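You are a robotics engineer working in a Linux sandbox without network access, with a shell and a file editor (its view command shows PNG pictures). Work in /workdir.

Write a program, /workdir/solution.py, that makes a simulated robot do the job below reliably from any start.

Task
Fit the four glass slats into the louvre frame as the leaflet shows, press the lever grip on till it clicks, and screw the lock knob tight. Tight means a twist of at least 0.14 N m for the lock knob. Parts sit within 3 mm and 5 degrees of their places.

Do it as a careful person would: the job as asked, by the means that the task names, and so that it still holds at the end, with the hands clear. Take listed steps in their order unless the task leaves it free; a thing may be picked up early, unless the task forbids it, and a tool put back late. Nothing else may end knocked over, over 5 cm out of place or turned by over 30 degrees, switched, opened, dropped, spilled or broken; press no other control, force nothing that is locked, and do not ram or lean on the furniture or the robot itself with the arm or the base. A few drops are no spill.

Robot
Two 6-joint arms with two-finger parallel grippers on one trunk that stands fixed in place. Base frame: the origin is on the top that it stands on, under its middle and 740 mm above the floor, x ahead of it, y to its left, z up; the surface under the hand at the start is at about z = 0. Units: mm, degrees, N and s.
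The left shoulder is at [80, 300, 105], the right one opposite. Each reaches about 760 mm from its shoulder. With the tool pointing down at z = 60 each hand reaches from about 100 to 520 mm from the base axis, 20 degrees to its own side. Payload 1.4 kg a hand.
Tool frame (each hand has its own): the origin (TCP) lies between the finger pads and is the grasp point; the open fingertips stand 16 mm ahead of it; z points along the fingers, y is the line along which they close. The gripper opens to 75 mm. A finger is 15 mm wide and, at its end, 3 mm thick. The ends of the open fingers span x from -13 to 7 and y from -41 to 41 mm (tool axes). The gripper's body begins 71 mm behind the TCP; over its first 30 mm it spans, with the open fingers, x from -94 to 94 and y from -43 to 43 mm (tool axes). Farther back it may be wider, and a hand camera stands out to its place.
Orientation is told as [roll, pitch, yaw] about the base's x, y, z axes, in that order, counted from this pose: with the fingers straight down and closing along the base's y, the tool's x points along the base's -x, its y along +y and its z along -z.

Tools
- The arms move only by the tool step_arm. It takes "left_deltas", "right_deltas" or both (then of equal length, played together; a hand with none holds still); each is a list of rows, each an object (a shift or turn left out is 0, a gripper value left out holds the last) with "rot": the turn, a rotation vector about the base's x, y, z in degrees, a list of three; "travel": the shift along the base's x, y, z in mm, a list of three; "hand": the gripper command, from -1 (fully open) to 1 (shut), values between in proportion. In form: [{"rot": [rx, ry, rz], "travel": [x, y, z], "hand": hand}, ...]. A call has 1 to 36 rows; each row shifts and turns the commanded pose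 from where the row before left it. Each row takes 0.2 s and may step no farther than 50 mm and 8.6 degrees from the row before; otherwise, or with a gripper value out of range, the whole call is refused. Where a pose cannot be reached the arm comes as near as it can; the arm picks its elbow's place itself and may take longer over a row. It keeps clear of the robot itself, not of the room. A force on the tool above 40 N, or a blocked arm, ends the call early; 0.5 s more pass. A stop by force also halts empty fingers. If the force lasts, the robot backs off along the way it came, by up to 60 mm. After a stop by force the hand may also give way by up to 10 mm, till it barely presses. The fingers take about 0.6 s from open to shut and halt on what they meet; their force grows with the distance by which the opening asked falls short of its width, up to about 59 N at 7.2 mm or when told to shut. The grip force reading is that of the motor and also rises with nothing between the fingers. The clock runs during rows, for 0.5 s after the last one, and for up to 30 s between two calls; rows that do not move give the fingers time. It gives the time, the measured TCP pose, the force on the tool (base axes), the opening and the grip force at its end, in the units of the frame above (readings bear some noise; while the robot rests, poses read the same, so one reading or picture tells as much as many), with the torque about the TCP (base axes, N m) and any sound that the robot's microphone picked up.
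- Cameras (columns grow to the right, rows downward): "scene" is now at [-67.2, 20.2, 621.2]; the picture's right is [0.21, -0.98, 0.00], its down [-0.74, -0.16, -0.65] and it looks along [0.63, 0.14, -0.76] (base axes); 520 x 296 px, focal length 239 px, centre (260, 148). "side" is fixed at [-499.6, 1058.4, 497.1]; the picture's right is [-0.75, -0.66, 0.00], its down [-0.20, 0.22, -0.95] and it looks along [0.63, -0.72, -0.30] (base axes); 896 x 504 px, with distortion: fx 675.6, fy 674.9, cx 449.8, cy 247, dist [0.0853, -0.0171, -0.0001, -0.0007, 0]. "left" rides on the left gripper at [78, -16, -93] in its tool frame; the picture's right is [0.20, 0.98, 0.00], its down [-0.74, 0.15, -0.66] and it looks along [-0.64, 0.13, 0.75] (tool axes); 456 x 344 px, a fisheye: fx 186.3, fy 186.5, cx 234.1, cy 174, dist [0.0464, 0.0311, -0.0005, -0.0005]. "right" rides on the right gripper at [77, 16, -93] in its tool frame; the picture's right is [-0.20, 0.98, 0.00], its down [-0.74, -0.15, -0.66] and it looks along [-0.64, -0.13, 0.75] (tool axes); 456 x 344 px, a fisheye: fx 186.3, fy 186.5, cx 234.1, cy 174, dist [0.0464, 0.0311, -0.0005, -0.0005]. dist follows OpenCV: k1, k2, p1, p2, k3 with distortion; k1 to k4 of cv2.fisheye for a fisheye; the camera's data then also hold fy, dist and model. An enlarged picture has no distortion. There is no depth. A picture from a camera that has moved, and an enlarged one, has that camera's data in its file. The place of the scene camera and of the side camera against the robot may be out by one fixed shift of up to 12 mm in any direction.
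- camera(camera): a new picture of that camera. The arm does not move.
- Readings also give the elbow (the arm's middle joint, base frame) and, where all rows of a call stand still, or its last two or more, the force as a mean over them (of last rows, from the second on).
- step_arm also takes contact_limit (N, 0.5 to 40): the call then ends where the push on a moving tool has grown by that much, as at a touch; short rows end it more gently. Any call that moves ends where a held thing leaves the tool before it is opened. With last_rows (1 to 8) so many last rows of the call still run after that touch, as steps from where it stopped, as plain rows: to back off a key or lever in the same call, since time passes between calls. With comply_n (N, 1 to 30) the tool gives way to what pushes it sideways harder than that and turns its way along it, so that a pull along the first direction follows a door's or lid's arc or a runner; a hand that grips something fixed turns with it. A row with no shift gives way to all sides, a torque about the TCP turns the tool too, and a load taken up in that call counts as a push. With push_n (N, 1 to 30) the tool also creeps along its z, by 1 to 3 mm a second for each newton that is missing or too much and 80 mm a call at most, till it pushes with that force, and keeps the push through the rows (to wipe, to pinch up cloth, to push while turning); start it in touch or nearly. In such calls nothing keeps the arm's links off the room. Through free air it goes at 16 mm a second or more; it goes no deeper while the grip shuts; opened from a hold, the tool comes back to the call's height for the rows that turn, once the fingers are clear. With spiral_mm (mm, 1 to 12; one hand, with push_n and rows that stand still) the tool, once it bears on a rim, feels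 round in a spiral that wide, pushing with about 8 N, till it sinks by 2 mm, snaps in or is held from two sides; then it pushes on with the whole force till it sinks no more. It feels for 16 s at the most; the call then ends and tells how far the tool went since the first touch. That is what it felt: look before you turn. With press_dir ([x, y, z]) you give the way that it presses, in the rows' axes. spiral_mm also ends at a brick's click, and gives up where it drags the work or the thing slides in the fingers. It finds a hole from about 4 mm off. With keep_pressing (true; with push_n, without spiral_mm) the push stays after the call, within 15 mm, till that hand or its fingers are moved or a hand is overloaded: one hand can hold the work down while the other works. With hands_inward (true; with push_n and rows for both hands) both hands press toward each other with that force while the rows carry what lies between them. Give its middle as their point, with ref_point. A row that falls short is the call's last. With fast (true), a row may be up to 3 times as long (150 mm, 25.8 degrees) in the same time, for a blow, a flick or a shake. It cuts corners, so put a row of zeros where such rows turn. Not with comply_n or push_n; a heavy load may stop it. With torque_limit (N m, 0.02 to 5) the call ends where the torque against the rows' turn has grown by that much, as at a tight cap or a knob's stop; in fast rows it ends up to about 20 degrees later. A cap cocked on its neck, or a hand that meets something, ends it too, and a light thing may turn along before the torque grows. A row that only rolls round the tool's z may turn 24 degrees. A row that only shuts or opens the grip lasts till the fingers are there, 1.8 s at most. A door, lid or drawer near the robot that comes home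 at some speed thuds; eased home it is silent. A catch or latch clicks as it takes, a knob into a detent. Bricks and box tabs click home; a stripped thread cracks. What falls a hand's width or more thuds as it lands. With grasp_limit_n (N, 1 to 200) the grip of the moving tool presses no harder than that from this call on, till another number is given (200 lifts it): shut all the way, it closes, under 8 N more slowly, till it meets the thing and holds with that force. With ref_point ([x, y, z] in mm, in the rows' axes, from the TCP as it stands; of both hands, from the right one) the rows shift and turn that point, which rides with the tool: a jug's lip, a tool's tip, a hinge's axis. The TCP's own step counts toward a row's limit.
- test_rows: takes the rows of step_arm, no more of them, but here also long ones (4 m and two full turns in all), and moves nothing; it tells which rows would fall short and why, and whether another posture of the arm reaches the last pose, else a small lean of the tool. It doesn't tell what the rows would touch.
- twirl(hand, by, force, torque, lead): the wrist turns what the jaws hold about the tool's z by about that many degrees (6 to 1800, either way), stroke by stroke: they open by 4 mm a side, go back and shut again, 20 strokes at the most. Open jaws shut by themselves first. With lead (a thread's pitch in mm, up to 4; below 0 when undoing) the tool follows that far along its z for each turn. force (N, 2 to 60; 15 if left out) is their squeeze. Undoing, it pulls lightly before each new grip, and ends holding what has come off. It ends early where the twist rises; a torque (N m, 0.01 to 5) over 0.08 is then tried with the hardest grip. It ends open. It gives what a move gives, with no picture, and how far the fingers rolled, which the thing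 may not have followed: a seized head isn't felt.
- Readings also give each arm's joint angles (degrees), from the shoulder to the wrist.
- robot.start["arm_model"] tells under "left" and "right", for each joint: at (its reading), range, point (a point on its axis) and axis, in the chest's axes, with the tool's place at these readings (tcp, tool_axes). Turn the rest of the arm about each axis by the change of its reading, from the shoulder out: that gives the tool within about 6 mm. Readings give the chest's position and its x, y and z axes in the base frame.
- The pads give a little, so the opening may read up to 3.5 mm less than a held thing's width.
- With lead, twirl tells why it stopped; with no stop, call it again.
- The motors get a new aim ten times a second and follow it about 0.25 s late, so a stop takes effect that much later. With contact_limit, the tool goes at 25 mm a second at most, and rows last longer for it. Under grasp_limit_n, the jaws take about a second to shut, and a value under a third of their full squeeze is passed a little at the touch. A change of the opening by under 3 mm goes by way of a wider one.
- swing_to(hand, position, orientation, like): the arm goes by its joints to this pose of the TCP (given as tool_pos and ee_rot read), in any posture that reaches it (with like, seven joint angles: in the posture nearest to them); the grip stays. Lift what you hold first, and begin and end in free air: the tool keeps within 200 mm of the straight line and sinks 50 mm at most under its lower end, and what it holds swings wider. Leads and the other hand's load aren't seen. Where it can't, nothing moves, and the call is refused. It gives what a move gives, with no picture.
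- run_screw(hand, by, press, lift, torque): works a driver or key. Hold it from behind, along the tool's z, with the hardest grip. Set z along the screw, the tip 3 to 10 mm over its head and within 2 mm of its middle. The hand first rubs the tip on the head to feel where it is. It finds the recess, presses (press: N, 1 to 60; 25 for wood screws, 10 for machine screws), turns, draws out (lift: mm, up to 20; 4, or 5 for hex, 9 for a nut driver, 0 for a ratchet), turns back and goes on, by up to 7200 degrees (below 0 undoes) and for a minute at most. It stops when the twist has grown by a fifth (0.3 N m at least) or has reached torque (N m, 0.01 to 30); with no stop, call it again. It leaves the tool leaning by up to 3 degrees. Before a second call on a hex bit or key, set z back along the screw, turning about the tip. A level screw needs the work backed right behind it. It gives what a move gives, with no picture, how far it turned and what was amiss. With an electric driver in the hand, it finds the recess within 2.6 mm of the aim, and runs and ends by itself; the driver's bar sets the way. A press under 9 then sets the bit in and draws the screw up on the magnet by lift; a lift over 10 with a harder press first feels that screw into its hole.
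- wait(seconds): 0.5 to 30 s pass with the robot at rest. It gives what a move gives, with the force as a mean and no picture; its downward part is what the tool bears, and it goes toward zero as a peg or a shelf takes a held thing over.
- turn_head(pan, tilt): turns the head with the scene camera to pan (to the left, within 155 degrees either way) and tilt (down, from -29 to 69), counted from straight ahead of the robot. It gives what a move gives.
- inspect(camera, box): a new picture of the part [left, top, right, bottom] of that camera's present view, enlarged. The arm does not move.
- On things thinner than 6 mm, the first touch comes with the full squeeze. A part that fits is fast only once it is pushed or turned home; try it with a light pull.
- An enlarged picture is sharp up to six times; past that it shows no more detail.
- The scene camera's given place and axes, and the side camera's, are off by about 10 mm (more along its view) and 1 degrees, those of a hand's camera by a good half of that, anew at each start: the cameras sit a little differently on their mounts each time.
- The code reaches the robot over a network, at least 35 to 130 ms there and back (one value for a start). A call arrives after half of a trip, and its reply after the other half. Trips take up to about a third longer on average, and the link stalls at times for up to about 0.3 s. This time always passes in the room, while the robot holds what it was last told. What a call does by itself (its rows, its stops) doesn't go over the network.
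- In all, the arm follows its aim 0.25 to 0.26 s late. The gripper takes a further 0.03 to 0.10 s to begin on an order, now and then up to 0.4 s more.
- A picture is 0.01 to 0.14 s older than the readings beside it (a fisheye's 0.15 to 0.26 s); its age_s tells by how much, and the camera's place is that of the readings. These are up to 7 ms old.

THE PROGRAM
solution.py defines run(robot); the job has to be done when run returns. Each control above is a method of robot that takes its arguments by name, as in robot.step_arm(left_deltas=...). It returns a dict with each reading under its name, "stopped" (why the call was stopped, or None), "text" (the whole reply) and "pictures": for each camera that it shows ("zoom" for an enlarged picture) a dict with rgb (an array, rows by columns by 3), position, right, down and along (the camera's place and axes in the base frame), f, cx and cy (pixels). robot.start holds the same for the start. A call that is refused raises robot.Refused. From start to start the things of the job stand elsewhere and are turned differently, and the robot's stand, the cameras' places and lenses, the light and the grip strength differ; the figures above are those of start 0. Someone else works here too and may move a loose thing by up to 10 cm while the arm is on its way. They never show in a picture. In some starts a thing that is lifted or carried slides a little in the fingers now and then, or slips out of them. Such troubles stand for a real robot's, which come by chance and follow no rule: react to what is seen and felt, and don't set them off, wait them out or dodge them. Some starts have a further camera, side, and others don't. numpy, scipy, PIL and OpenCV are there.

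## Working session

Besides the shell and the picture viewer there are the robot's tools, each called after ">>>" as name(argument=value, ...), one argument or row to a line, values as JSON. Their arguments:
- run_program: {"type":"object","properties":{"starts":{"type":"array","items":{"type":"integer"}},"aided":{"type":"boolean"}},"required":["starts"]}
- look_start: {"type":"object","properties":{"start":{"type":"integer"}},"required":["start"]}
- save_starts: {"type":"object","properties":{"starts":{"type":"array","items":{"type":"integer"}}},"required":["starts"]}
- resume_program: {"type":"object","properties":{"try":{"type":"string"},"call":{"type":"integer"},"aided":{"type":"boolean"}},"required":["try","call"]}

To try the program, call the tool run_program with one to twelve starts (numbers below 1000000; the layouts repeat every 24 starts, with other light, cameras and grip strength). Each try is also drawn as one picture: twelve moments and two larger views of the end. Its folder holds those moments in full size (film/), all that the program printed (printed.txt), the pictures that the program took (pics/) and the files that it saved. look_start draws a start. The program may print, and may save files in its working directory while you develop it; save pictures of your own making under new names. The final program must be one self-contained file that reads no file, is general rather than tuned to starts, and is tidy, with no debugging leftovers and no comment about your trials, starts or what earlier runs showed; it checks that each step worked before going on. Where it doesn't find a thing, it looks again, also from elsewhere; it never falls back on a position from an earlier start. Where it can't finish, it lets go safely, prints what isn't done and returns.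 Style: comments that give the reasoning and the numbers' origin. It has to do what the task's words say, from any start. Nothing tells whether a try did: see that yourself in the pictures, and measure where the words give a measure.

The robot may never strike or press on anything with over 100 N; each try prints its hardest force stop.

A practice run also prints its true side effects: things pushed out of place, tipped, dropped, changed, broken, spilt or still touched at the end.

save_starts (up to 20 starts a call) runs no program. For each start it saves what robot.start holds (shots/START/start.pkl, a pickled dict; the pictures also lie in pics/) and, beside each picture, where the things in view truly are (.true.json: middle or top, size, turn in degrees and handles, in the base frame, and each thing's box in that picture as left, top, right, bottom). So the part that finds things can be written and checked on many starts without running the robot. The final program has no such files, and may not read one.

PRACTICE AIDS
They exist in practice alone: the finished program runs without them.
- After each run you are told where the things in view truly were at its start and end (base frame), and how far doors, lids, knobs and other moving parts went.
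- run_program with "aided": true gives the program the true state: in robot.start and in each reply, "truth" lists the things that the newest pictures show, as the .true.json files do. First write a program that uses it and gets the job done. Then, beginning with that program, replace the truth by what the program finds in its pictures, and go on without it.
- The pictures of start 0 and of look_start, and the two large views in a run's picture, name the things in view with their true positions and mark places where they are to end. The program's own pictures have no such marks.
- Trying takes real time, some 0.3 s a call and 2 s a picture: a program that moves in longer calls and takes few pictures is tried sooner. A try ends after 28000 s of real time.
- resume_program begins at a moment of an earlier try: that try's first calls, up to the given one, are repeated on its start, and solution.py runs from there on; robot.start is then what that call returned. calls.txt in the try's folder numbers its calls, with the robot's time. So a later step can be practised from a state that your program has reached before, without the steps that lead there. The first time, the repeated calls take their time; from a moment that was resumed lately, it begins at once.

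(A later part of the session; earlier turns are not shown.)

```bash
cd /workdir && cat dev/build.py && cat dev/drop.py && cat dev/exp14.py && cat dev/exp13.py
```

```text
import glob,sys,re,time,shutil
s=''.join(open(f).read() for f in sorted(glob.glob('/workdir/src/*.py')))
if 'final' in sys.argv: s=''.join(l for l in s.splitlines(True) if '# DBG' not in l)
else:
    for f in sys.argv[1:]: s+='\n'+open(f).read()
    s+=open('/workdir/dev/harness.py').read()
compile(s,'s','exec');open('/workdir/solution.py','w').write(s)
n=max(int(d.split('/')[-1][:3]) for d in glob.glob('/workdir/runs/[0-9]*'))+1
open('/workdir/dev/versions/%03d.py'%n,'w').write(s);print('built for run',n,len(s.splitlines()),'lines')

# ---- practice only: let a slat go in mid-carry
_D = {}
_play0, _take0, _run0 = Arm.play, take_slat, run
def _play(self, path, tremble=False):
    if self.body is SLAT and not tremble and _D.get('armed'):
        _D['armed'] = False
        P = self.tool_at(path)[:, :3, 3]
        far = np.r_[0, np.cumsum(norm(np.diff(P, axis=0), axis=1))]
        n = int(np.searchsorted(far, min(_D['far'], 0.85 * far[-1])))
        rows, send = [], self.send
        self.send = lambda r, **k: rows.extend(dict(x) for x in r)
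        _play0(self, path[:n + 2])
        del self.send
        rows[-4]['hand'] = 1 - 9 / 37.5
        for s in range(0, len(rows), 36): self.send(rows[s:s + 36])
        self.shut()
        log('DROP', _D['k'], far[n], self.tool[:3, 3])
        _D['dropped'] = True
        raise Trouble('dropped on purpose')
    _play0(self, path, tremble)
Arm.play = _play
def take_slat(bench, slot):
    _take0(bench, slot)
    if SLOTS.index(slot) == _D['k'] and not _D.get('dropped'): _D['armed'] = True
def _slats():
    F = np.array(_S['truth']['louvre frame']['centre']) * [1, 1, 0]
    return [(np.array(x['centre']) - F, x['tilt'], x['yaw']) for x in _S['all'] if x['name'] == 'glass slat']
def _seed(robot):
    rng = np.random.default_rng(int(np.asarray(robot.start['pictures']['scene']['rgb'], float).mean() * 3) + int(robot.start['left_tool_pos'][0] * 10))
    _D.update(k=int(rng.integers(4)), far=rng.uniform(30, 230))
def run(robot):
    _D.update(k=9, dropped=True)
    robot.start = dict(robot.start, pictures={c: robot.camera(camera=c)['pictures'][c] for c in ('left', 'right', 'scene')})
    bench = Bench(robot)
    F = np.array(_S['truth']['louvre frame']['centre']) * [1, 1, 0]; bench.racked = {}
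    for y in SLOTS[:3]: bench.note_slat(y)
    for a in bench.arms: a.stand_at(shift(-F)); a.take_over()
    for a in bench.arms: a.travel(bench.parking(a), bench.obstacles())
    bench.take_bearings()
    for _ in range(3):
        if attempt(bench, fit_slat, SLOTS[3]): print('recovered'); break
        attempt(bench, recover)
    persist(bench, stand_back)
def run(robot):
    _seed(robot)
    bench = Bench(robot); bench.begin()
    for slot in SLOTS:
        if not persist(bench, fit_slat, slot): print('FAILED'); break
        if _D.get('dropped') and len(bench.racked) + len(bench.fitted) == 4: print('recovered'); break
    persist(bench, stand_back)
```

```bash
cd /workdir && cat src/10_geometry.py src/20_shapes.py src/40_chain.py
```

```text
"""Assemble the louvre vent: four glass slats, the lever grip and the lock knob.

The arms' readings are some millimetres and degrees off, so every fine move is
steered by the hand camera. Each thing is modelled as a few convex solids whose
outlines are fitted to the edges in a picture. The frame's outline tells where
the camera is, the fingers' where the tool is, and a part's how it lies or is
held. Units: mm, degrees, N.

Unless said otherwise, poses are in "frame axes": the origin lies on the table
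under the middle of the louvre frame, x runs along the slats away from the lever,
y to the left of that and z up.
"""
import contextlib
import itertools

import cv2
import numpy as np
from scipy.ndimage import gaussian_filter1d
from scipy.spatial import ConvexHull
from scipy.spatial.transform import Rotation


class Trouble(Exception):
    """A step did not work out; the text says what was seen or felt."""


class Shortfall(Trouble):
    """The robot went only as far as it could without meeting itself."""


# ---------------------------------------------------------------- geometry

X, Y, Z = np.eye(3)
DOWN = np.diag([-1.0, 1.0, -1.0])  # the tool's axes at roll = pitch = yaw = 0
norm = np.linalg.norm


def unit(v):
    return v / (norm(v, axis=-1, keepdims=True) + 1e-12)


def rot(vector):
    return Rotation.from_rotvec(np.array(vector, float), degrees=True).as_matrix()


def rotvec(R):
    return Rotation.from_matrix(R).as_rotvec(degrees=True)


def angle(a, b):
    return np.degrees(np.arccos(np.clip(unit(a) @ unit(b), -1, 1)))


def heading_of(v):
    return np.degrees(np.arctan2(v[1], v[0]))


def pose(R=np.eye(3), p=(0, 0, 0)):
    T = np.eye(4)
    T[:3, :3], T[:3, 3] = R, p
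    return T


def shift(p):
    return pose(p=p)


def raised(T, mm):
    return shift(Z * mm) @ T


def turn(vector, about=np.zeros(3)):
    R = rot(vector)
    return pose(R, about - R @ about)


def inv(T):
    return pose(T[:3, :3].T, -T[:3, :3].T @ T[:3, 3])


def apply(T, points):
    return np.asarray(points, float) @ T[:3, :3].T + T[:3, 3]


def nudge(T, step):
    """T shifted by step[:3] and turned by step[3:], in its own axes."""
    return T @ pose(rot(step[3:]), step[:3])


def step_between(A, B):
    D = inv(A) @ B
    return np.r_[D[:3, 3], rotvec(D[:3, :3])]


def least_turn(a, b):
    """The rotation vector that takes direction a to direction b."""
    return unit(np.cross(a, b)) * angle(a, b)


def tool_pose(p, lean=0.0, yaw=0.0):
    """The tool at p, its fingers leaning from straight down toward the heading yaw."""
    return pose(rot(Z * yaw) @ rot(-Y * lean) @ DOWN, p)


def spread(mm, degrees):
    """The covariance of the six steps of nudge(), from their standard deviations."""
    return np.diag(np.r_[np.broadcast_to(mm, 3), np.broadcast_to(degrees, 3)] ** 2.0)


class Solid:
    """A convex body: its face planes, and its edges with the two faces that meet at each."""

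    def __init__(self, material, planes, edges, faces):
        self.material, self.planes, self.edges, self.faces = material, planes, edges, faces

    def moved(self, T):
        return Solid(self.material, self.planes @ inv(T), apply(T, self.edges), self.faces)

    def distance(self, points):
        """How far the points lie outside; less than the truth beside edges."""
        flat = self.planes[:, :3] @ np.reshape(points, (-1, 3)).T + self.planes[:, 3:]
        return flat.max(0).reshape(np.shape(points)[:-1])

    def silhouette(self, eye):
        facing = self.planes @ np.r_[eye, 1] > 0
        return self.edges[facing[self.faces[:, 0]] != facing[self.faces[:, 1]]]

    def hit(self, eye, rays):
        """How far each ray goes till it enters; infinite where it misses."""
        slope = self.planes[:, :3] @ rays.T + 1e-12
        reach = -(self.planes @ np.r_[eye, 1])[:, None] / slope
        enter = np.where(slope < 0, reach, -np.inf).max(0)
        leave = np.where(slope > 0, reach, np.inf).min(0)
        return np.where((enter < leave) & (enter > 0), enter, np.inf)


def convex(material, corners):
    hull = ConvexHull(corners)
    planes, face = np.unique(hull.equations.round(6) + 0.0, axis=0, return_inverse=True)
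    edges, faces = [], []
    for a, others in enumerate(hull.neighbors):
        for k, b in enumerate(others):
            if face[a] < face[b]:
                edges.append(hull.points[np.delete(hull.simplices[a], k)])
                faces.append((face[a], face[b]))
    return Solid(material, planes, np.array(edges), np.array(faces))


def block(material, xs, ys, zs):
    return convex(material, list(itertools.product(xs, ys, zs)))


def lathe(material, profile, at=(0, 0), sides=32):
    """A round body about a vertical axis, from (radius, z) pairs."""
    ring = np.arange(sides) * 2 * np.pi / sides
    return convex(material, [(at[0] + r * np.cos(a), at[1] + r * np.sin(a), z)
                             for r, z in profile for a in ring])


def moved(solids, T):
    return [solid.moved(T) for solid in solids]


def wireframe(solids, spacing=12):
    """Points along all edges, to test for clearance."""
    points = [np.linspace(a, b, int(norm(b - a) / spacing) + 2) for solid in solids for a, b in solid.edges]
    points = np.vstack(points)
    return points[np.unique((points / 4).round(), axis=0, return_index=True)[1]]


def clearance(points, poses, solids):
    """For each pose the least distance of the points that it carries from the solids."""
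    poses = np.reshape(poses, (-1, 4, 4))
    placed = points @ poses[:, :3, :3].swapaxes(1, 2) + poses[:, None, :3, 3]
    return np.min([solid.distance(placed).min(1) for solid in solids], 0)


def first_hit(solids, eye, rays):
    """For each ray the index of the solid that it meets first (-1: none), and how far off."""
    reach = np.array([solid.hit(eye, rays) for solid in solids])
    nearest = reach.min(0)
    return np.where(np.isfinite(nearest), reach.argmin(0), -1), nearest


# ---------------------------------------------------------------- shapes
# The kit's dimensions, measured by triangulation in enlarged pictures (to about 0.3 mm).

BOARD_TOP = 12.0
BOARD_X, BOARD_Y = (-150, 190), (-410, 310)
SLOTS = (133.5, 44.5, -44.5, -133.5)  # y of the channel pairs, in the leaflet's order
RACK = (-250.0, -293.0, -336.0, -379.0)  # y of the grooves in which the slats wait
CHANNEL_TOP, CHANNEL_FLOOR, RACK_TOP = 105.5, 22.0, 34.0
SLAT_HALF = np.array([95.0, 2.5, 50.0])
GROOVES = {y: shift([0, y, BOARD_TOP + SLAT_HALF[2]]) for y in RACK}  # the poses of slats in the rack
SEATS = {y: shift([0, y, CHANNEL_FLOOR + SLAT_HALF[2]]) for y in SLOTS}  # and in the frame
SLAT_WEIGHT = 2.33  # 95 cm3 of glass at 2.5 g/cm3
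PIN_FOOT, PIN_LENGTH = np.array([-101.1, 0.0, 100.0]), 24.0
STUD_FOOT, STUD_LENGTH = np.array([-113.2, -89.0, 85.0]), 12.0


def both_sides(low, high):
    return (low, high), (-high, -low)


def frame_solids():
    solids = [block("board", BOARD_X, BOARD_Y, (0, BOARD_TOP))]
    solids += [block("red", xs, (-195.7, 195.7), (12, 81)) for xs in both_sides(104.3, 121.8)]
    solids += [block("red", (-104.3, 104.3), ys, (12, 81)) for ys in both_sides(180.8, 195.7)]
    solids += [block("metal", xs, (-180.8, 180.8), (42, 79.5)) for xs in both_sides(100, 104.3)]
    solids += [block("metal", xs, (y - 6.1, y + 6.1), (17.5, CHANNEL_TOP))
               for xs in both_sides(83, 100.5) for y in SLOTS]
    solids += [lathe("metal", [(9, 96), (9, 100)], PIN_FOOT, 24),
               lathe("metal", [(4, 100), (4, 122), (2.9, 124)], PIN_FOOT, 16),
               lathe("metal", [(9, 82), (9, 85)], STUD_FOOT, 24),
               lathe("metal", [(3, 85), (3, 96), (2, 97)], STUD_FOOT, 16)]
    return solids


def board_fittings():
    """Rack, corner blocks, lever stem and a peg: they hide edges, but have too little contrast to be fitted."""
    solids = [block("vague", (-103, 103), (y - 9, y + 9), (12, RACK_TOP)) for y in RACK]
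    solids += [block("vague", xs, ys, (12, 25))
               for xs in both_sides(95, 136) for ys in both_sides(168, 210)]
    solids += [block("vague", (-106, -96), (-8, 8), (40, 96)), lathe("vague", [(3, 12), (3, 26)], (40, 265), 8)]
    return solids


FRAME, FITTINGS = frame_solids(), board_fittings()
TABLE = block("table", (-260, 230), (-470, 520), (-10, 0))
# The leaflet leans back behind the board; all along that side is kept clear.
LEAFLET = convex("vague", [(x, y, z) for x, z in ((195, 0), (275, 275), (450, 275), (450, 0)) for y in (-400, 260)])
GROUND = block("table", (-2000, 2000), (-2000, 2000), (-1000, 0))
SLAT = [block("glass", *np.c_[-SLAT_HALF, SLAT_HALF])]


class Part:
    """A round part that goes on a post. Its origin is its middle, and z points away from its hole's mouth."""

    def __init__(self, name, body, marks, tilts, post_foot, post_length):
        self.name, self.body, self.tilts = name, body, tilts  # tilts: those at which it can rest
        self.looks = body + marks  # marks are thin discs: the faces and holes that show as edges
        self.corners = [np.unique(solid.edges.reshape(-1, 3), axis=0) for solid in body]
        self.radius, _, self.half = np.vstack(self.corners).max(0)
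        self.seat, self.post_length = shift(post_foot + Z * self.half), post_length

    def height(self, R):
        """Of its middle over what it rests on."""
        return -(np.vstack(self.corners) @ R[2]).min()

    def span(self, direction):
        """The opening of fingers that close on it about along that direction: they square it."""
        return 2 * (self.half if abs(direction[2]) > 0.7 else self.radius)


def disc(material, radius, z):
    return lathe(material, [(radius, z - 0.02), (radius, z + 0.02)])


GRIP = Part("lever grip", [lathe("black", [(10, -20), (10, 16), (6, 20)])],
            [disc("hole", 5.3, -20)], (0, 90), PIN_FOOT, PIN_LENGTH)
KNOB = Part("lock knob", [lathe("brass", [(8, -9), (8, -3)]), lathe("brass", [(13.8, -3), (13.8, 9)])],
            [disc("brass face", 13.8, 9), disc("hole", 3.3, 9.04), disc("hole", 3.9, -9)],
            (0, 46, 65, 90, 180), STUD_FOOT, STUD_LENGTH)

# A finger in sections from its tip back, fitted to its outline at several openings:
# z, rear x, front x, then y (from the pad outward) of the inner face, the outer face at
# the rear and the outer face at the front.
FINGER = [(16.0, -5.2, 5.5, 0.0, 1.6, 2.65),
          (7.8, -13.55, 5.65, 0.0, 2.0, 4.1),
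          (-11.6, -27.5, 5.95, 0.0, 2.5, 7.4),
          (-51.8, -68.5, 6.15, 3.9, 6.0, 24.05)]


def finger_solids(side, sections=FINGER):
    rings = [[(rear, side * inner, z), (front, side * inner, z),
              (rear, side * out_rear, z), (front, side * out_front, z)]
             for z, rear, front, inner, out_rear, out_front in sections]
    return [convex("finger", a + b) for a, b in zip(rings, rings[1:])]


FINGERS = {side: finger_solids(side) for side in (-1, 1)}
FINGER_ENDS = [(x, 0, 16) for x in (-13, 7)]  # from the data sheet: what meets a surface first
PALM = block("finger", (-94, 8), (-43, 43), (-101, -62))
WRIST = block("finger", (-76, -12), (-32, 32), (-200, -101))


def fingers(width):
    return [s.moved(shift(Y * side * width / 2)) for side in (-1, 1) for s in FINGERS[side]]


def knuckles(width):
    return [block("finger", (-82, 6.2), ys, (-66, -51.8)) for ys in both_sides(width / 2 + 4, width / 2 + 25)]


# ---------------------------------------------------------------- arms

class Chain:
    """Kinematics of one arm in base axes, for many postures at once."""

    USED = [0, 1, 3, 4, 5, 6]  # the third of the seven readings belongs to no joint

    def __init__(self, model, chest):
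        self.at, span, self.points, axes = (np.array(model[key], float)[self.USED]
                                            for key in ("at", "range", "point", "axis"))
        self.points, self.axes = self.points + chest, unit(axes)
        self.low, self.high = span.T
        self.home = pose(Rotation.from_matrix(np.transpose(model["tool_axes"])).as_matrix(),
                         np.add(model["tcp"], chest))
        self.crosses = np.cross(np.eye(3), self.axes[:, None])
        # The elbow's range ends, for planning, where the arm is straight.
        self.low[2] = self.at[2] - angle(*np.diff(self.points[1:4], axis=0))

    def forward(self, q):
        """Tool poses, and their change (mm and degrees, base axes) for a degree of each joint."""
        turns = np.radians(q - self.at)[..., None, None]
        T = np.tile(np.eye(4), np.shape(q)[:-1] + (1, 1))
        link, points, axes = T.copy(), [], []
        for k, (point, axis, cross) in enumerate(zip(self.points, self.axes, self.crosses)):
            points.append(T[..., :3, :3] @ point + T[..., :3, 3])
            axes.append(T[..., :3, :3] @ axis)
            R = np.eye(3) + np.sin(turns[..., k, :, :]) * cross + (1 - np.cos(turns[..., k, :, :])) * (cross @ cross)
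            link[..., :3, :3], link[..., :3, 3] = R, point - R @ point
            T = T @ link
        T = T @ self.home
        points, axes = np.stack(points, -2), np.stack(axes, -2)
        travel = np.radians(np.cross(axes, T[..., None, :3, 3] - points))
        return T, np.concatenate([travel, axes], -1).swapaxes(-1, -2)

    def inverse(self, goals):
        """Elbow-up joint angles for a list of tool poses; NaN where there are none."""
        goals = np.reshape(goals, (-1, 4, 4))
        wrist = goals[:, :3] @ inv(self.home) @ np.r_[self.points[5], 1] - self.points[0]
        heading = heading_of(wrist.T)
        twist = (np.degrees(np.arctan2(-goals[:, 0, 1], goals[:, 1, 1])) - heading + 180) % 360 - 180
        q = np.tile([0.0, 20, 90, 50, 90, 0], (len(goals), 1))
        q[:, 0], q[:, 5] = heading * self.axes[0, 2], -twist * (self.axes[5] @ self.home[:3, 2])
        scale = np.array([1, 1, 1, 3, 3, 3])  # a degree counts as 3 mm
        open_ = np.arange(len(goals))
        for _ in range(25):
            T, slopes = self.forward(q[open_])
            miss = scale * np.c_[goals[open_, :3, 3] - T[:, :3, 3],
                                 rotvec(goals[open_, :3, :3] @ T[:, :3, :3].swapaxes(1, 2))]
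            far = norm(miss, axis=1) > 0.01
            open_, miss, slopes = open_[far], miss[far], scale[:, None] * slopes[far]
            if not far.any():
                break
            step = np.linalg.solve(slopes.swapaxes(1, 2) @ slopes + 1e-3 * np.eye(6),
                                   slopes.swapaxes(1, 2) @ miss[..., None])[..., 0]
            q[open_] += step * np.minimum(1, 25 / abs(step).max(1, keepdims=True))
            q[:, 2] = np.maximum(q[:, 2], self.low[2] + 2)
        q[open_] = np.nan
        return q

    def margin(self, q, kept=0):
        """Degrees left to the nearest end of a joint's range."""
        return np.nan_to_num(np.minimum(q - self.low, self.high - q) - kept, nan=-99).min(-1)
```

```bash
cd /workdir && cat src/50_arm.py src/60_bench.py
```

```text
# A joint sticks until its command is 0.5 to 1 degree away. A command that trembles by these
# amounts, row by row, just breaks the friction: the tool then shakes by about 1 mm, but follows
# to 0.5 mm. Shoulder and elbow go opposite ways so that their shaking partly cancels.
TREMBLE = np.array([0.95, 1.9, -1.7, 1.45, 1.35, 1.35])
SHOULDER_TREMBLE = 1.4  # more by this times the sine of its angle, since its friction grows with the load
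PACE = np.array([2.2, 2.2, 2.5, 3.5, 3.5, 4.5])  # degrees a row in free air: about 80 mm/s at the tool
STIFFNESS = np.radians([80, 80, 80, 10, 10, 10])  # N m a degree, from the torque read against a joint's lag
REACH_MARGIN = np.array([6, 6, 16, 5, 12, 6])  # degrees kept from the joints' ends in planning


def ease(count):
    return (1 - np.cos(np.pi * np.arange(1, count + 1) / count)) / 2


class Arm:
    """One arm with its camera. It takes and tells true poses in frame axes.

    How its readings err is learnt from every picture of the frame, with a Kalman filter. The
    errors are: a nudge of the frame's place, an offset of each joint and a nudge of the tool.
    """

    def __init__(self, robot, side):
        self.robot, self.side = robot, side
        self.chain = Chain(robot.start["arm_model"][side], robot.start["chest position"])
        self.stand_at(np.eye(4))
        self.heard = ""  # the sounds since this was last cleared
        self.read(robot.start)
        self.lens = View(robot.start["pictures"][side])
        self.mount = inv(self.told) @ self.lens.told  # the camera in tool axes
        self.aim = self.told  # the commanded pose, on which the next row builds
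        self.wanted = self.q  # the joint angles that are meant by it
        self.strain = 0  # how far past them the joints are commanded in order to bear on something
        self.lead = np.zeros(6)  # what is added to them against the sag that isn't foreseen
        self.hold()

    def stand_at(self, base):
        """Note the base's pose in frame axes, and forget what was learnt of the errors."""
        self.base, self.errors, self.calibrated = base, np.zeros(18), False
        self.doubt = np.diag(np.r_[10, 10, 2, 0.1, 0.1, 1.5, [1.5] * 6, [1.0] * 3, [0.4] * 3] ** 2)

    def hold(self, body=(), held=np.eye(4), weight=0.0):
        """Note what the fingers have: its solids, its pose in tool axes and its weight."""
        self.body, self.held, self.weight = body, held, weight

    # -- where it is

    def read(self, reply):
        self.told = pose(Rotation.from_euler("xyz", reply[self.side + "_ee_rot"], degrees=True).as_matrix() @ DOWN,
                         reply[self.side + "_tool_pos"])
        self.q = np.array(reply[self.side + "_joint angles"])[Chain.USED]
        # Joint angles are told to 0.1 degree, the tool's place to 0.1 mm: together they are finer.
        T, slopes = self.chain.forward(self.q)
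        miss = np.r_[self.told[:3, 3] - T[:3, 3], rotvec(self.told[:3, :3] @ T[:3, :3].T)]
        self.q = self.q + np.linalg.solve(slopes.T @ slopes + 4 * np.eye(6), slopes.T @ miss)
        self.width, self.force, self.moment = (reply[self.side + key] for key in ("_width", "_ft_force", "_moment"))
        self.heard += str(reply.get("heard") or "")
        self.reply = reply

    def tool_at(self, q, errors=None):
        errors = self.errors if errors is None else errors
        reached = nudge(np.eye(4), errors[:6]) @ self.base @ self.chain.forward(q + errors[6:12])[0]
        return nudge(reached, errors[12:])

    def joints_for(self, poses):
        base, tool = nudge(np.eye(4), self.errors[:6]) @ self.base, nudge(np.eye(4), self.errors[12:])
        return self.chain.inverse(inv(base) @ np.array(poses) @ inv(tool)) - self.errors[6:12]

    def leeway(self, q):
        """Degrees left of the joints' planning range; 3 mm of room to the arm's own shoulder count as one.

        By test_rows, the robot keeps the hand's middle 118 mm and its camera 65 mm from the shoulder's middle.
        """
        middles = self.chain.forward(q)[0][..., :3, :] @ np.c_[[-40, 0, -56, 1], [83, 1.3 * self.mount[1, 3], -110, 1]]
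        out = norm(middles[..., :2, :] - self.chain.points[0, :2, None], axis=-2)
        room = np.hypot(out - 20, middles[..., 2, :] - self.chain.points[1, 2]) - [118, 65]
        return np.fmin(self.chain.margin(q, REACH_MARGIN), (room.min(-1) - 10) / 3)

    def spare(self, poses):
        return self.leeway(self.joints_for(poses))

    def facing(self, point):
        """The first joint's angle at which the arm points there."""
        heading = heading_of(apply(inv(self.base), point) - self.chain.points[0])
        return np.clip(heading, -110, 110) * self.chain.axes[0, 2]

    @property
    def tool(self):
        return self.tool_at(self.q)

    @property
    def goal(self):
        return self.tool_at(self.wanted)

    def hand(self):
        """The solids of the hand that its own camera may see."""
        return moved(fingers(self.width) + knuckles(self.width) + [PALM], self.tool)

    def hull(self, width):
        """Points on the hand and its camera, in tool axes."""
        y = np.sign(self.mount[1, 3]) * 16
        camera = block("finger", (66, 100), (y - 16, y + 16), (-120, -82))
        bracket = block("finger", (8, 66), (y - 16, y + 16), (-110, -78))
        return wireframe(fingers(width) + knuckles(width) + [PALM, WRIST, camera, bracket], 16)

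    # -- seeing

    def picture(self, box=None):
        if box is None:
            view = View(self.robot.camera(camera=self.side)["pictures"][self.side])
        else:
            view = View(self.robot.inspect(camera=self.side, box=[int(v) for v in box])["pictures"]["zoom"])
        view.at = self.tool @ self.mount
        return view

    def close_up(self, point, radius):
        """An enlarged picture of a ball of that radius, at 0.4 mm a pixel: as fine as the shapes are known."""
        seen = apply(inv(self.tool @ self.mount), point)
        half = round(np.clip(self.lens.f[0] * radius / norm(seen), 16, 120))
        middle = np.clip(self.lens.project(seen).round(), half + 1, self.lens.size - half - 1)
        return self.picture([*(middle - half), *(middle + half)]).shrink(int(2 * radius / 0.4))

    def find_mount(self):
        """Measure where the camera sits, from the fingers' outline at two openings."""
        shots = []
        for width in (75, 8):
            self.open(width)
            shots.append((self.picture([134, 90, 334, 270]), self.width))
        for depth in (0, 9, -9):  # the mount errs most along the view
            mount, doubt, support = nudge(self.mount, np.r_[0, 0, depth, 0, 0, 0]), spread((4, 4, 7), 0.35), []
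            for view, width in shots:
                view.at = mount
                mount, fit = locate(view, fingers(width), doubt, knuckles(width) + [PALM])
                doubt = fit.doubt + spread(0.15, 0.02)
                support.append(fit.support)
            log("mount", self.side, step_between(self.mount, mount), support)  # DBG
            if min(support) > 0.6:
                self.mount = mount
                return
        raise Trouble(f"the {self.side} camera does not show its fingers clearly")

    def look(self, landmarks, others):
        """Take a picture and learn from the landmarks in it where the tool is. None if they aren't recognised."""
        view = self.picture()

        def camera(errors):
            return self.tool_at(self.q, errors) @ self.mount

        # Between looks the gears' play (0.1 degree) is taken up anew, and the frame may shift.
        self.doubt = self.doubt + np.diag(np.r_[0.3, 0.3, 0.1, 0, 0, 0.05, [0.12] * 6, [0] * 6] ** 2)
        slopes = np.stack([step_between(view.at, camera(self.errors + step)) / 0.01
                           for step in 0.01 * np.eye(18)], 1)
        prior, expected = slopes @ self.doubt @ slopes.T, view.at
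        for wider in (1, 3):
            view.at = expected
            seen, fit = locate(view, landmarks, prior * wider ** 2, others, self.hand())
            log("look", self.side, step_between(expected, seen), fit.support, fit.count, np.sqrt(np.diag(fit.doubt)))  # DBG
            if fit.support > 0.64 and fit.count > 40:
                break
        else:
            return None
        gain = self.doubt @ slopes.T @ np.linalg.inv(prior)
        for _ in range(3):
            self.errors = self.errors + gain @ step_between(camera(self.errors), seen)
        self.doubt = wider ** 2 * (self.doubt - gain @ prior @ gain.T) + gain @ fit.doubt @ gain.T
        view.at = camera(self.errors)
        return view

    # -- moving

    def send(self, rows, **options):
        try:
            self.read(self.robot.step_arm(**{self.side + "_deltas": rows}, **options))
            if self.reply["stopped"]:
                trouble = Trouble(f"the {self.side} arm {self.reply['stopped']}")
            elif "short by" in self.reply["text"]:
                trouble = Shortfall(f"the {self.side} arm fell short of its aim")
            else:
                return
        except self.robot.Refused as refusal:
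            trouble = Trouble(f"the {self.side} arm refused: {refusal}")
        self.take_over()
        raise trouble

    def take_over(self):
        """After a stop the command is not known exactly; a swing to where the tool stands sets it anew."""
        self.aim, self.wanted, self.strain = self.told, self.q, 0
        position, orientation, like = (list(self.reply[self.side + key])
                                       for key in ("_tool_pos", "_ee_rot", "_joint angles"))
        with contextlib.suppress(self.robot.Refused):
            self.read(self.robot.swing_to(hand=self.side, position=position, orientation=orientation, like=like))

    def sag(self, path):
        """By how much the joints give way to the load, and to about 0.7 N at the wrist that the motors overlook."""
        T, slopes = self.chain.forward(path)
        lever = T[:, :3, :3] @ (0.7 * np.array([-44, 0, -170]) + self.weight * self.held[:3, 3])
        torques = np.einsum("nk,nkj->nj", np.cross(lever, -Z), slopes[:, 3:])
        return (torques - (0.7 + self.weight) * np.degrees(slopes[:, 2])) / 1000 / STIFFNESS

    def play(self, path, tremble=False):
        """Go through joint angles, one to a row."""
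        commands = path + self.lead - self.sag(path)
        size = TREMBLE + np.outer(np.sin(np.radians(commands[:, 1])), np.eye(6)[1] * SHOULDER_TREMBLE)
        shake = tremble * size * (-1) ** np.arange(len(path))[::-1, None]
        # The last row stands still, so that the next picture, which is 0.25 s old, shows the arm at rest.
        commands = np.vstack([commands + shake] + [commands[-1]] * (1 + tremble))
        aims = self.chain.forward(np.clip(commands, self.chain.low + 0.5, self.chain.high - 0.5))[0]
        rows = []
        for aim in aims:
            travel, spin = aim[:3, 3] - self.aim[:3, 3], rotvec(aim[:3, :3] @ self.aim[:3, :3].T)
            parts = int(max(norm(travel) / 49, norm(spin) / 8.5)) + 1
            rows += [{"travel": (travel / parts).tolist(), "rot": (spin / parts).tolist()}] * parts
            self.aim = aim
        self.wanted, self.strain = path[-1], 0
        for start in range(0, len(rows), 36):
            self.send(rows[start:start + 36])

    def line_to(self, goal, pace, gently=True):
        start = self.goal
        travel, spin = goal[:3, 3] - start[:3, 3], rotvec(goal[:3, :3] @ start[:3, :3].T)
        count = int(max(norm(travel), 4 * norm(spin)) / pace) + 1
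        parts = ease(count) if gently else np.arange(1, count + 1) / count
        path = self.joints_for([pose(rot(spin * t) @ start[:3, :3], start[:3, 3] + travel * t) for t in parts])
        if self.chain.margin(path[-1]) < 0 or np.isnan(path).any():
            raise Trouble(f"the {self.side} arm does not reach {goal[:3, 3].round()}")
        return path

    def move(self, goal, pace=12):
        """In a straight line, at so many mm a row; it ends up to 8 mm short."""
        self.play(self.line_to(goal, pace))

    def creep(self, goal, pace=2.5, dwell=6):
        """Slowly and exactly. Gives by how much the tool stays off the goal."""
        path = self.line_to(goal, pace, gently=False)
        with contextlib.suppress(Shortfall):
            self.play(np.vstack([path] + [path[-1]] * dwell), tremble=True)
        log("creep", goal[:3, 3], self.tool[:3, 3] - goal[:3, 3], self.q - self.wanted, self.force)  # DBG
        return self.tool[:3, 3] - goal[:3, 3]

    def settle(self, goal, within=0.8):
        """Creep to a goal in free air, and learn the sag there. Height counts less, as it matters less."""
        for gain in (0.55, 0.4, 0.3, 0.25):
            miss = norm(self.creep(goal, pace=4, dwell=9) * [1, 1, 0.3])
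            if miss < within and norm(step_between(goal, self.tool)[3:]) < 0.6 * within:
                return
            if norm(self.force + Z * self.weight) > 8:  # in free air it reads 5 N at most
                return
            # Each try also errs at random by 1 mm of reach. With the elbow nearly straight
            # that is several degrees, which must not be taken for sag.
            calm = min((self.q[2] - self.chain.low[2]) / 70, 1) ** 2
            self.lead = np.clip(self.lead + gain * (self.wanted - self.q) * [1, calm, calm, calm, 1, 1], -2, 2)
        if miss > 7:
            raise Trouble(f"the {self.side} hand stays {miss:.0f} mm off its goal")

    def bear(self, force=(0, 0, 0), torque=(0, 0, 0)):
        """Bear on what the tool touches, by commanding each soft joint just far enough past where it stands."""
        load = np.r_[np.degrees(force) / 1000, torque] @ self.chain.forward(self.q)[1]
        with contextlib.suppress(Shortfall):
            ramp = np.linspace(self.wanted + self.strain, self.q + load / STIFFNESS, 5)
            self.play(ramp[[1, 2, 3, 4, 4, 4, 4]], tremble=True)
            self.wanted, self.strain = self.q, self.wanted - self.q
        log("bear", force, torque, self.tool[:3, 3], self.q[5], self.force, self.moment)  # DBG

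    def route(self, end, points, obstacles):
        """A path through joint space that keeps the points (tool axes) clear; None if there is none.

        Shoulder or elbow may be raised after the start and before the end.
        """
        lifts = [np.zeros(6)] + [-size * np.eye(6)[joint] for size in (5, 10, 16, 24, 36) for joint in (1, 2)]
        ends = np.array([self.wanted, end])
        needed = clearance(points, self.tool_at(ends), obstacles) - 2
        for first, second in sorted(itertools.product(lifts, lifts), key=lambda pair: -np.sum(pair)):
            corners = np.array([ends[0], ends[0] + first, end + second, end])
            if self.chain.margin(corners).min() < min(3, self.chain.margin(ends).min()):
                continue
            path = np.vstack([a + np.outer(ease(int((abs(b - a) / PACE).max()) + 1), b - a)
                              for a, b in zip(corners, corners[1:])])
            poses = self.tool_at(path)
            # Near its ends the path may be as close as they are; it has to gain 1 mm in 4 from there.
            away = norm(poses[:, None, :3, 3] - self.tool_at(ends)[:, :3, 3], axis=-1)
            if (clearance(points, poses, obstacles) > np.minimum((needed + away / 4).min(1), 22)).all():
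                return path

    def travel(self, goal, obstacles):
        """Go round the obstacles to a pose or to joint angles."""
        end = self.joints_for(goal)[0] if np.ndim(goal) == 2 else goal
        points = np.vstack([self.hull(self.width)] + [wireframe([solid]) for solid in moved(self.body, self.held)])
        for _ in range(6):  # out of a channel or off a post the only way is up
            if clearance(points, self.goal, obstacles) < 1:
                self.rise(20)
        path = self.route(end, points, obstacles) if self.chain.margin(end) > 0 else None
        if path is None:
            raise Trouble(f"the {self.side} arm has no clear way")
        self.lead = self.lead / 2  # it was learnt in another posture
        self.play(path)

    def rise(self, mm):
        """Straight up, as far as the arm gets."""
        heights = [height for height in np.linspace(0, mm, 9) if self.spare(raised(self.goal, height)) > -3]
        self.creep(raised(self.goal, max(heights, default=0)), pace=5, dwell=0)

    def open(self, width):
        self.hold()
        self.send([{"hand": 1 - width / 37.5}, {}])

    def shut(self, force=200):
        self.send([{"hand": 1.0}, {}], grasp_limit_n=force)


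# ---------------------------------------------------------------- the bench

class Bench:
    """Both arms, and what is known to stand where."""

    def __init__(self, robot):
        self.robot = robot
        self.arms = [Arm(robot, side) for side in ("left", "right")]
        self.racked = dict(GROOVES)  # those that are taken to have a slat
        self.fitted = {}  # slot or part: its solids in the frame
        self.loose = {}  # part: the pose at which it was last seen
        self.fallen = []  # the solids of a slat that has fallen
        self.source = None  # the pose from which the thing in the hand was taken
        self.busy = None  # the arm that is out of its parking place

    @property
    def holding(self):
        return bool(self.busy and self.busy.body)

    def note_slat(self, y):
        if y in SLOTS:
            self.fitted[y] = moved(SLAT, SEATS[y])
        else:
            self.racked[y] = GROOVES[y]

    def things(self, but=None):
        """Everything but the frame itself and one part or slat ("fallen", or the y of its groove or slot)."""
        solids = [SLAT[0].moved(T) for y, T in self.racked.items() if y != but]
        solids += self.fallen if but != "fallen" else []
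        solids += [solid for name, body in self.fitted.items() if name != but for solid in body]
        solids += [solid for part, T in self.loose.items() if part != but for solid in moved(part.body, T)]
        return FITTINGS + [TABLE] + solids

    def obstacles(self, but=None):
        shoulders = [lathe("vague", [(55, 0), (55, 160)], apply(arm.base, arm.chain.points[0]), 8) for arm in self.arms]
        return FRAME + [GROUND, LEAFLET] + shoulders + self.things(but)

    def scenery(self, arm, but=None):
        return FRAME + self.things(but) + arm.hand()

    @staticmethod
    def parking(arm):
        """Turned to its own side, 200 mm over the table, with the elbow out of the other arm's way."""
        return np.array([-58.0, 4, 80, 84, 90, 0])

    def begin(self):
        for arm in self.arms:
            # A hand may start low among the parts. Straight up it gets only with some lean.
            wrist = apply(arm.goal, [-44, 0, 0]) - arm.chain.points[0]
            outward = turn(20 * unit(np.cross(wrist, Z)), arm.goal[:3, 3])
            arm.move(shift(Z * max(195 - arm.goal[2, 3], 0)) @ outward @ arm.goal)
            arm.travel(self.parking(arm), [GROUND.moved(shift(Z * 140))])
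        self.take_bearings()

    def take_bearings(self):
        self.park()
        base = self.find_frame()
        for arm in self.arms:
            arm.stand_at(base)
        self.loose = {}

    def find_frame(self):
        """The base in frame axes, to about 20 mm, from the head camera."""
        body = FRAME + [solid for solid in self.things() if solid.material == "glass"]
        so_far = [inv(arm.base) for arm in self.arms[:1] if arm.base[:3, 3].any()]
        for pan, tilt in ((12, 52), (-15, 52), (40, 52), (0, 40), (-40, 52)):
            self.robot.turn_head(pan=pan, tilt=tilt)
            view = View(self.robot.camera(camera="scene")["pictures"]["scene"])
            view.at = view.told
            for guess in so_far + frame_guesses(view):
                for prior in (spread(14, (1, 1, 4)), spread(5, 1)):
                    fit = Fit([view], body, guess, prior, moved(FITTINGS + [TABLE], guess), 3)
                    guess = fit.T
                log("frame", guess[:3, 3], fit.support)  # DBG
                if fit.support > 0.7 and fit.count > 100:
                    return inv(pose(rot(Z * rotvec(guess[:3, :3])[2]), guess[:3, 3] * [1, 1, 0]))
        raise Trouble("the louvre frame is not in sight")

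    def park(self):
        if self.busy:
            self.busy.travel(self.parking(self.busy), self.obstacles())
            self.busy = None

    def ready(self, arm):
        if self.busy is not arm:
            self.park()
            self.busy = arm
        if not arm.calibrated:
            self.calibrate(arm)

    def calibrate(self, arm):
        """Measure the camera's mount, then the joints' offsets from several views of the frame."""
        arm.find_mount()
        heading, seen = arm.facing([0, -50, 0]), 0
        for swing, shoulder, bend, tilt, roll in ((0, -10, 75, 90, 0), (-10, 5, 70, 105, 25), (10, -15, 80, 78, -20),
                                                  (-15, 0, 60, 90, 0), (15, 10, 70, 90, 15), (0, -20, 60, 90, -30)):
            arm.travel(np.array([heading + swing, shoulder, 82 - shoulder, bend, tilt, roll]), self.obstacles())
            seen += arm.look(FRAME, self.things()) is not None
            if seen == 3:
                arm.calibrated = True
                return
        raise Trouble(f"the {arm.side} camera does not recognise the frame")

    def overlook(self, x, y, shoulder=None, swing=0):
        """Bring a hand, wide open, to where its camera looks down on that place; gives its arm."""
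        reach = {arm: norm(apply(arm.base, arm.chain.points[0])[:2] - [x, y]) for arm in self.arms}
        # An arm that has its bearings is worth a longer reach: a fallen slat may hide the frame from the other.
        arm = min(reach, key=lambda arm: reach[arm] - 250 * arm.calibrated)
        if shoulder is None:  # upright, the camera sees best 230 mm out; each degree adds 4.4 mm
            shoulder = np.clip((reach[arm] - 230) / 4.4, -30, 30)
        self.ready(arm)
        arm.open(75)
        # The forearm is kept level, so the fingers stay 160 mm or more over the table.
        arm.travel(np.array([arm.facing([x, y, 0]) + swing, shoulder, 82 - shoulder, 80, 90, 0]), self.obstacles())
        return arm

    def look(self, arm):
        """A picture that tells the arm anew where it is. Slats that are in make up for what they hide."""
        slats = [solid for slot in SLOTS for solid in self.fitted.get(slot, [])]
        others = self.things() + moved(arm.body, arm.tool @ arm.held)
        return (arm.look(FRAME + slats, [solid for solid in others if solid not in slats])
                or arm.look(FRAME, others) or arm.picture())
```

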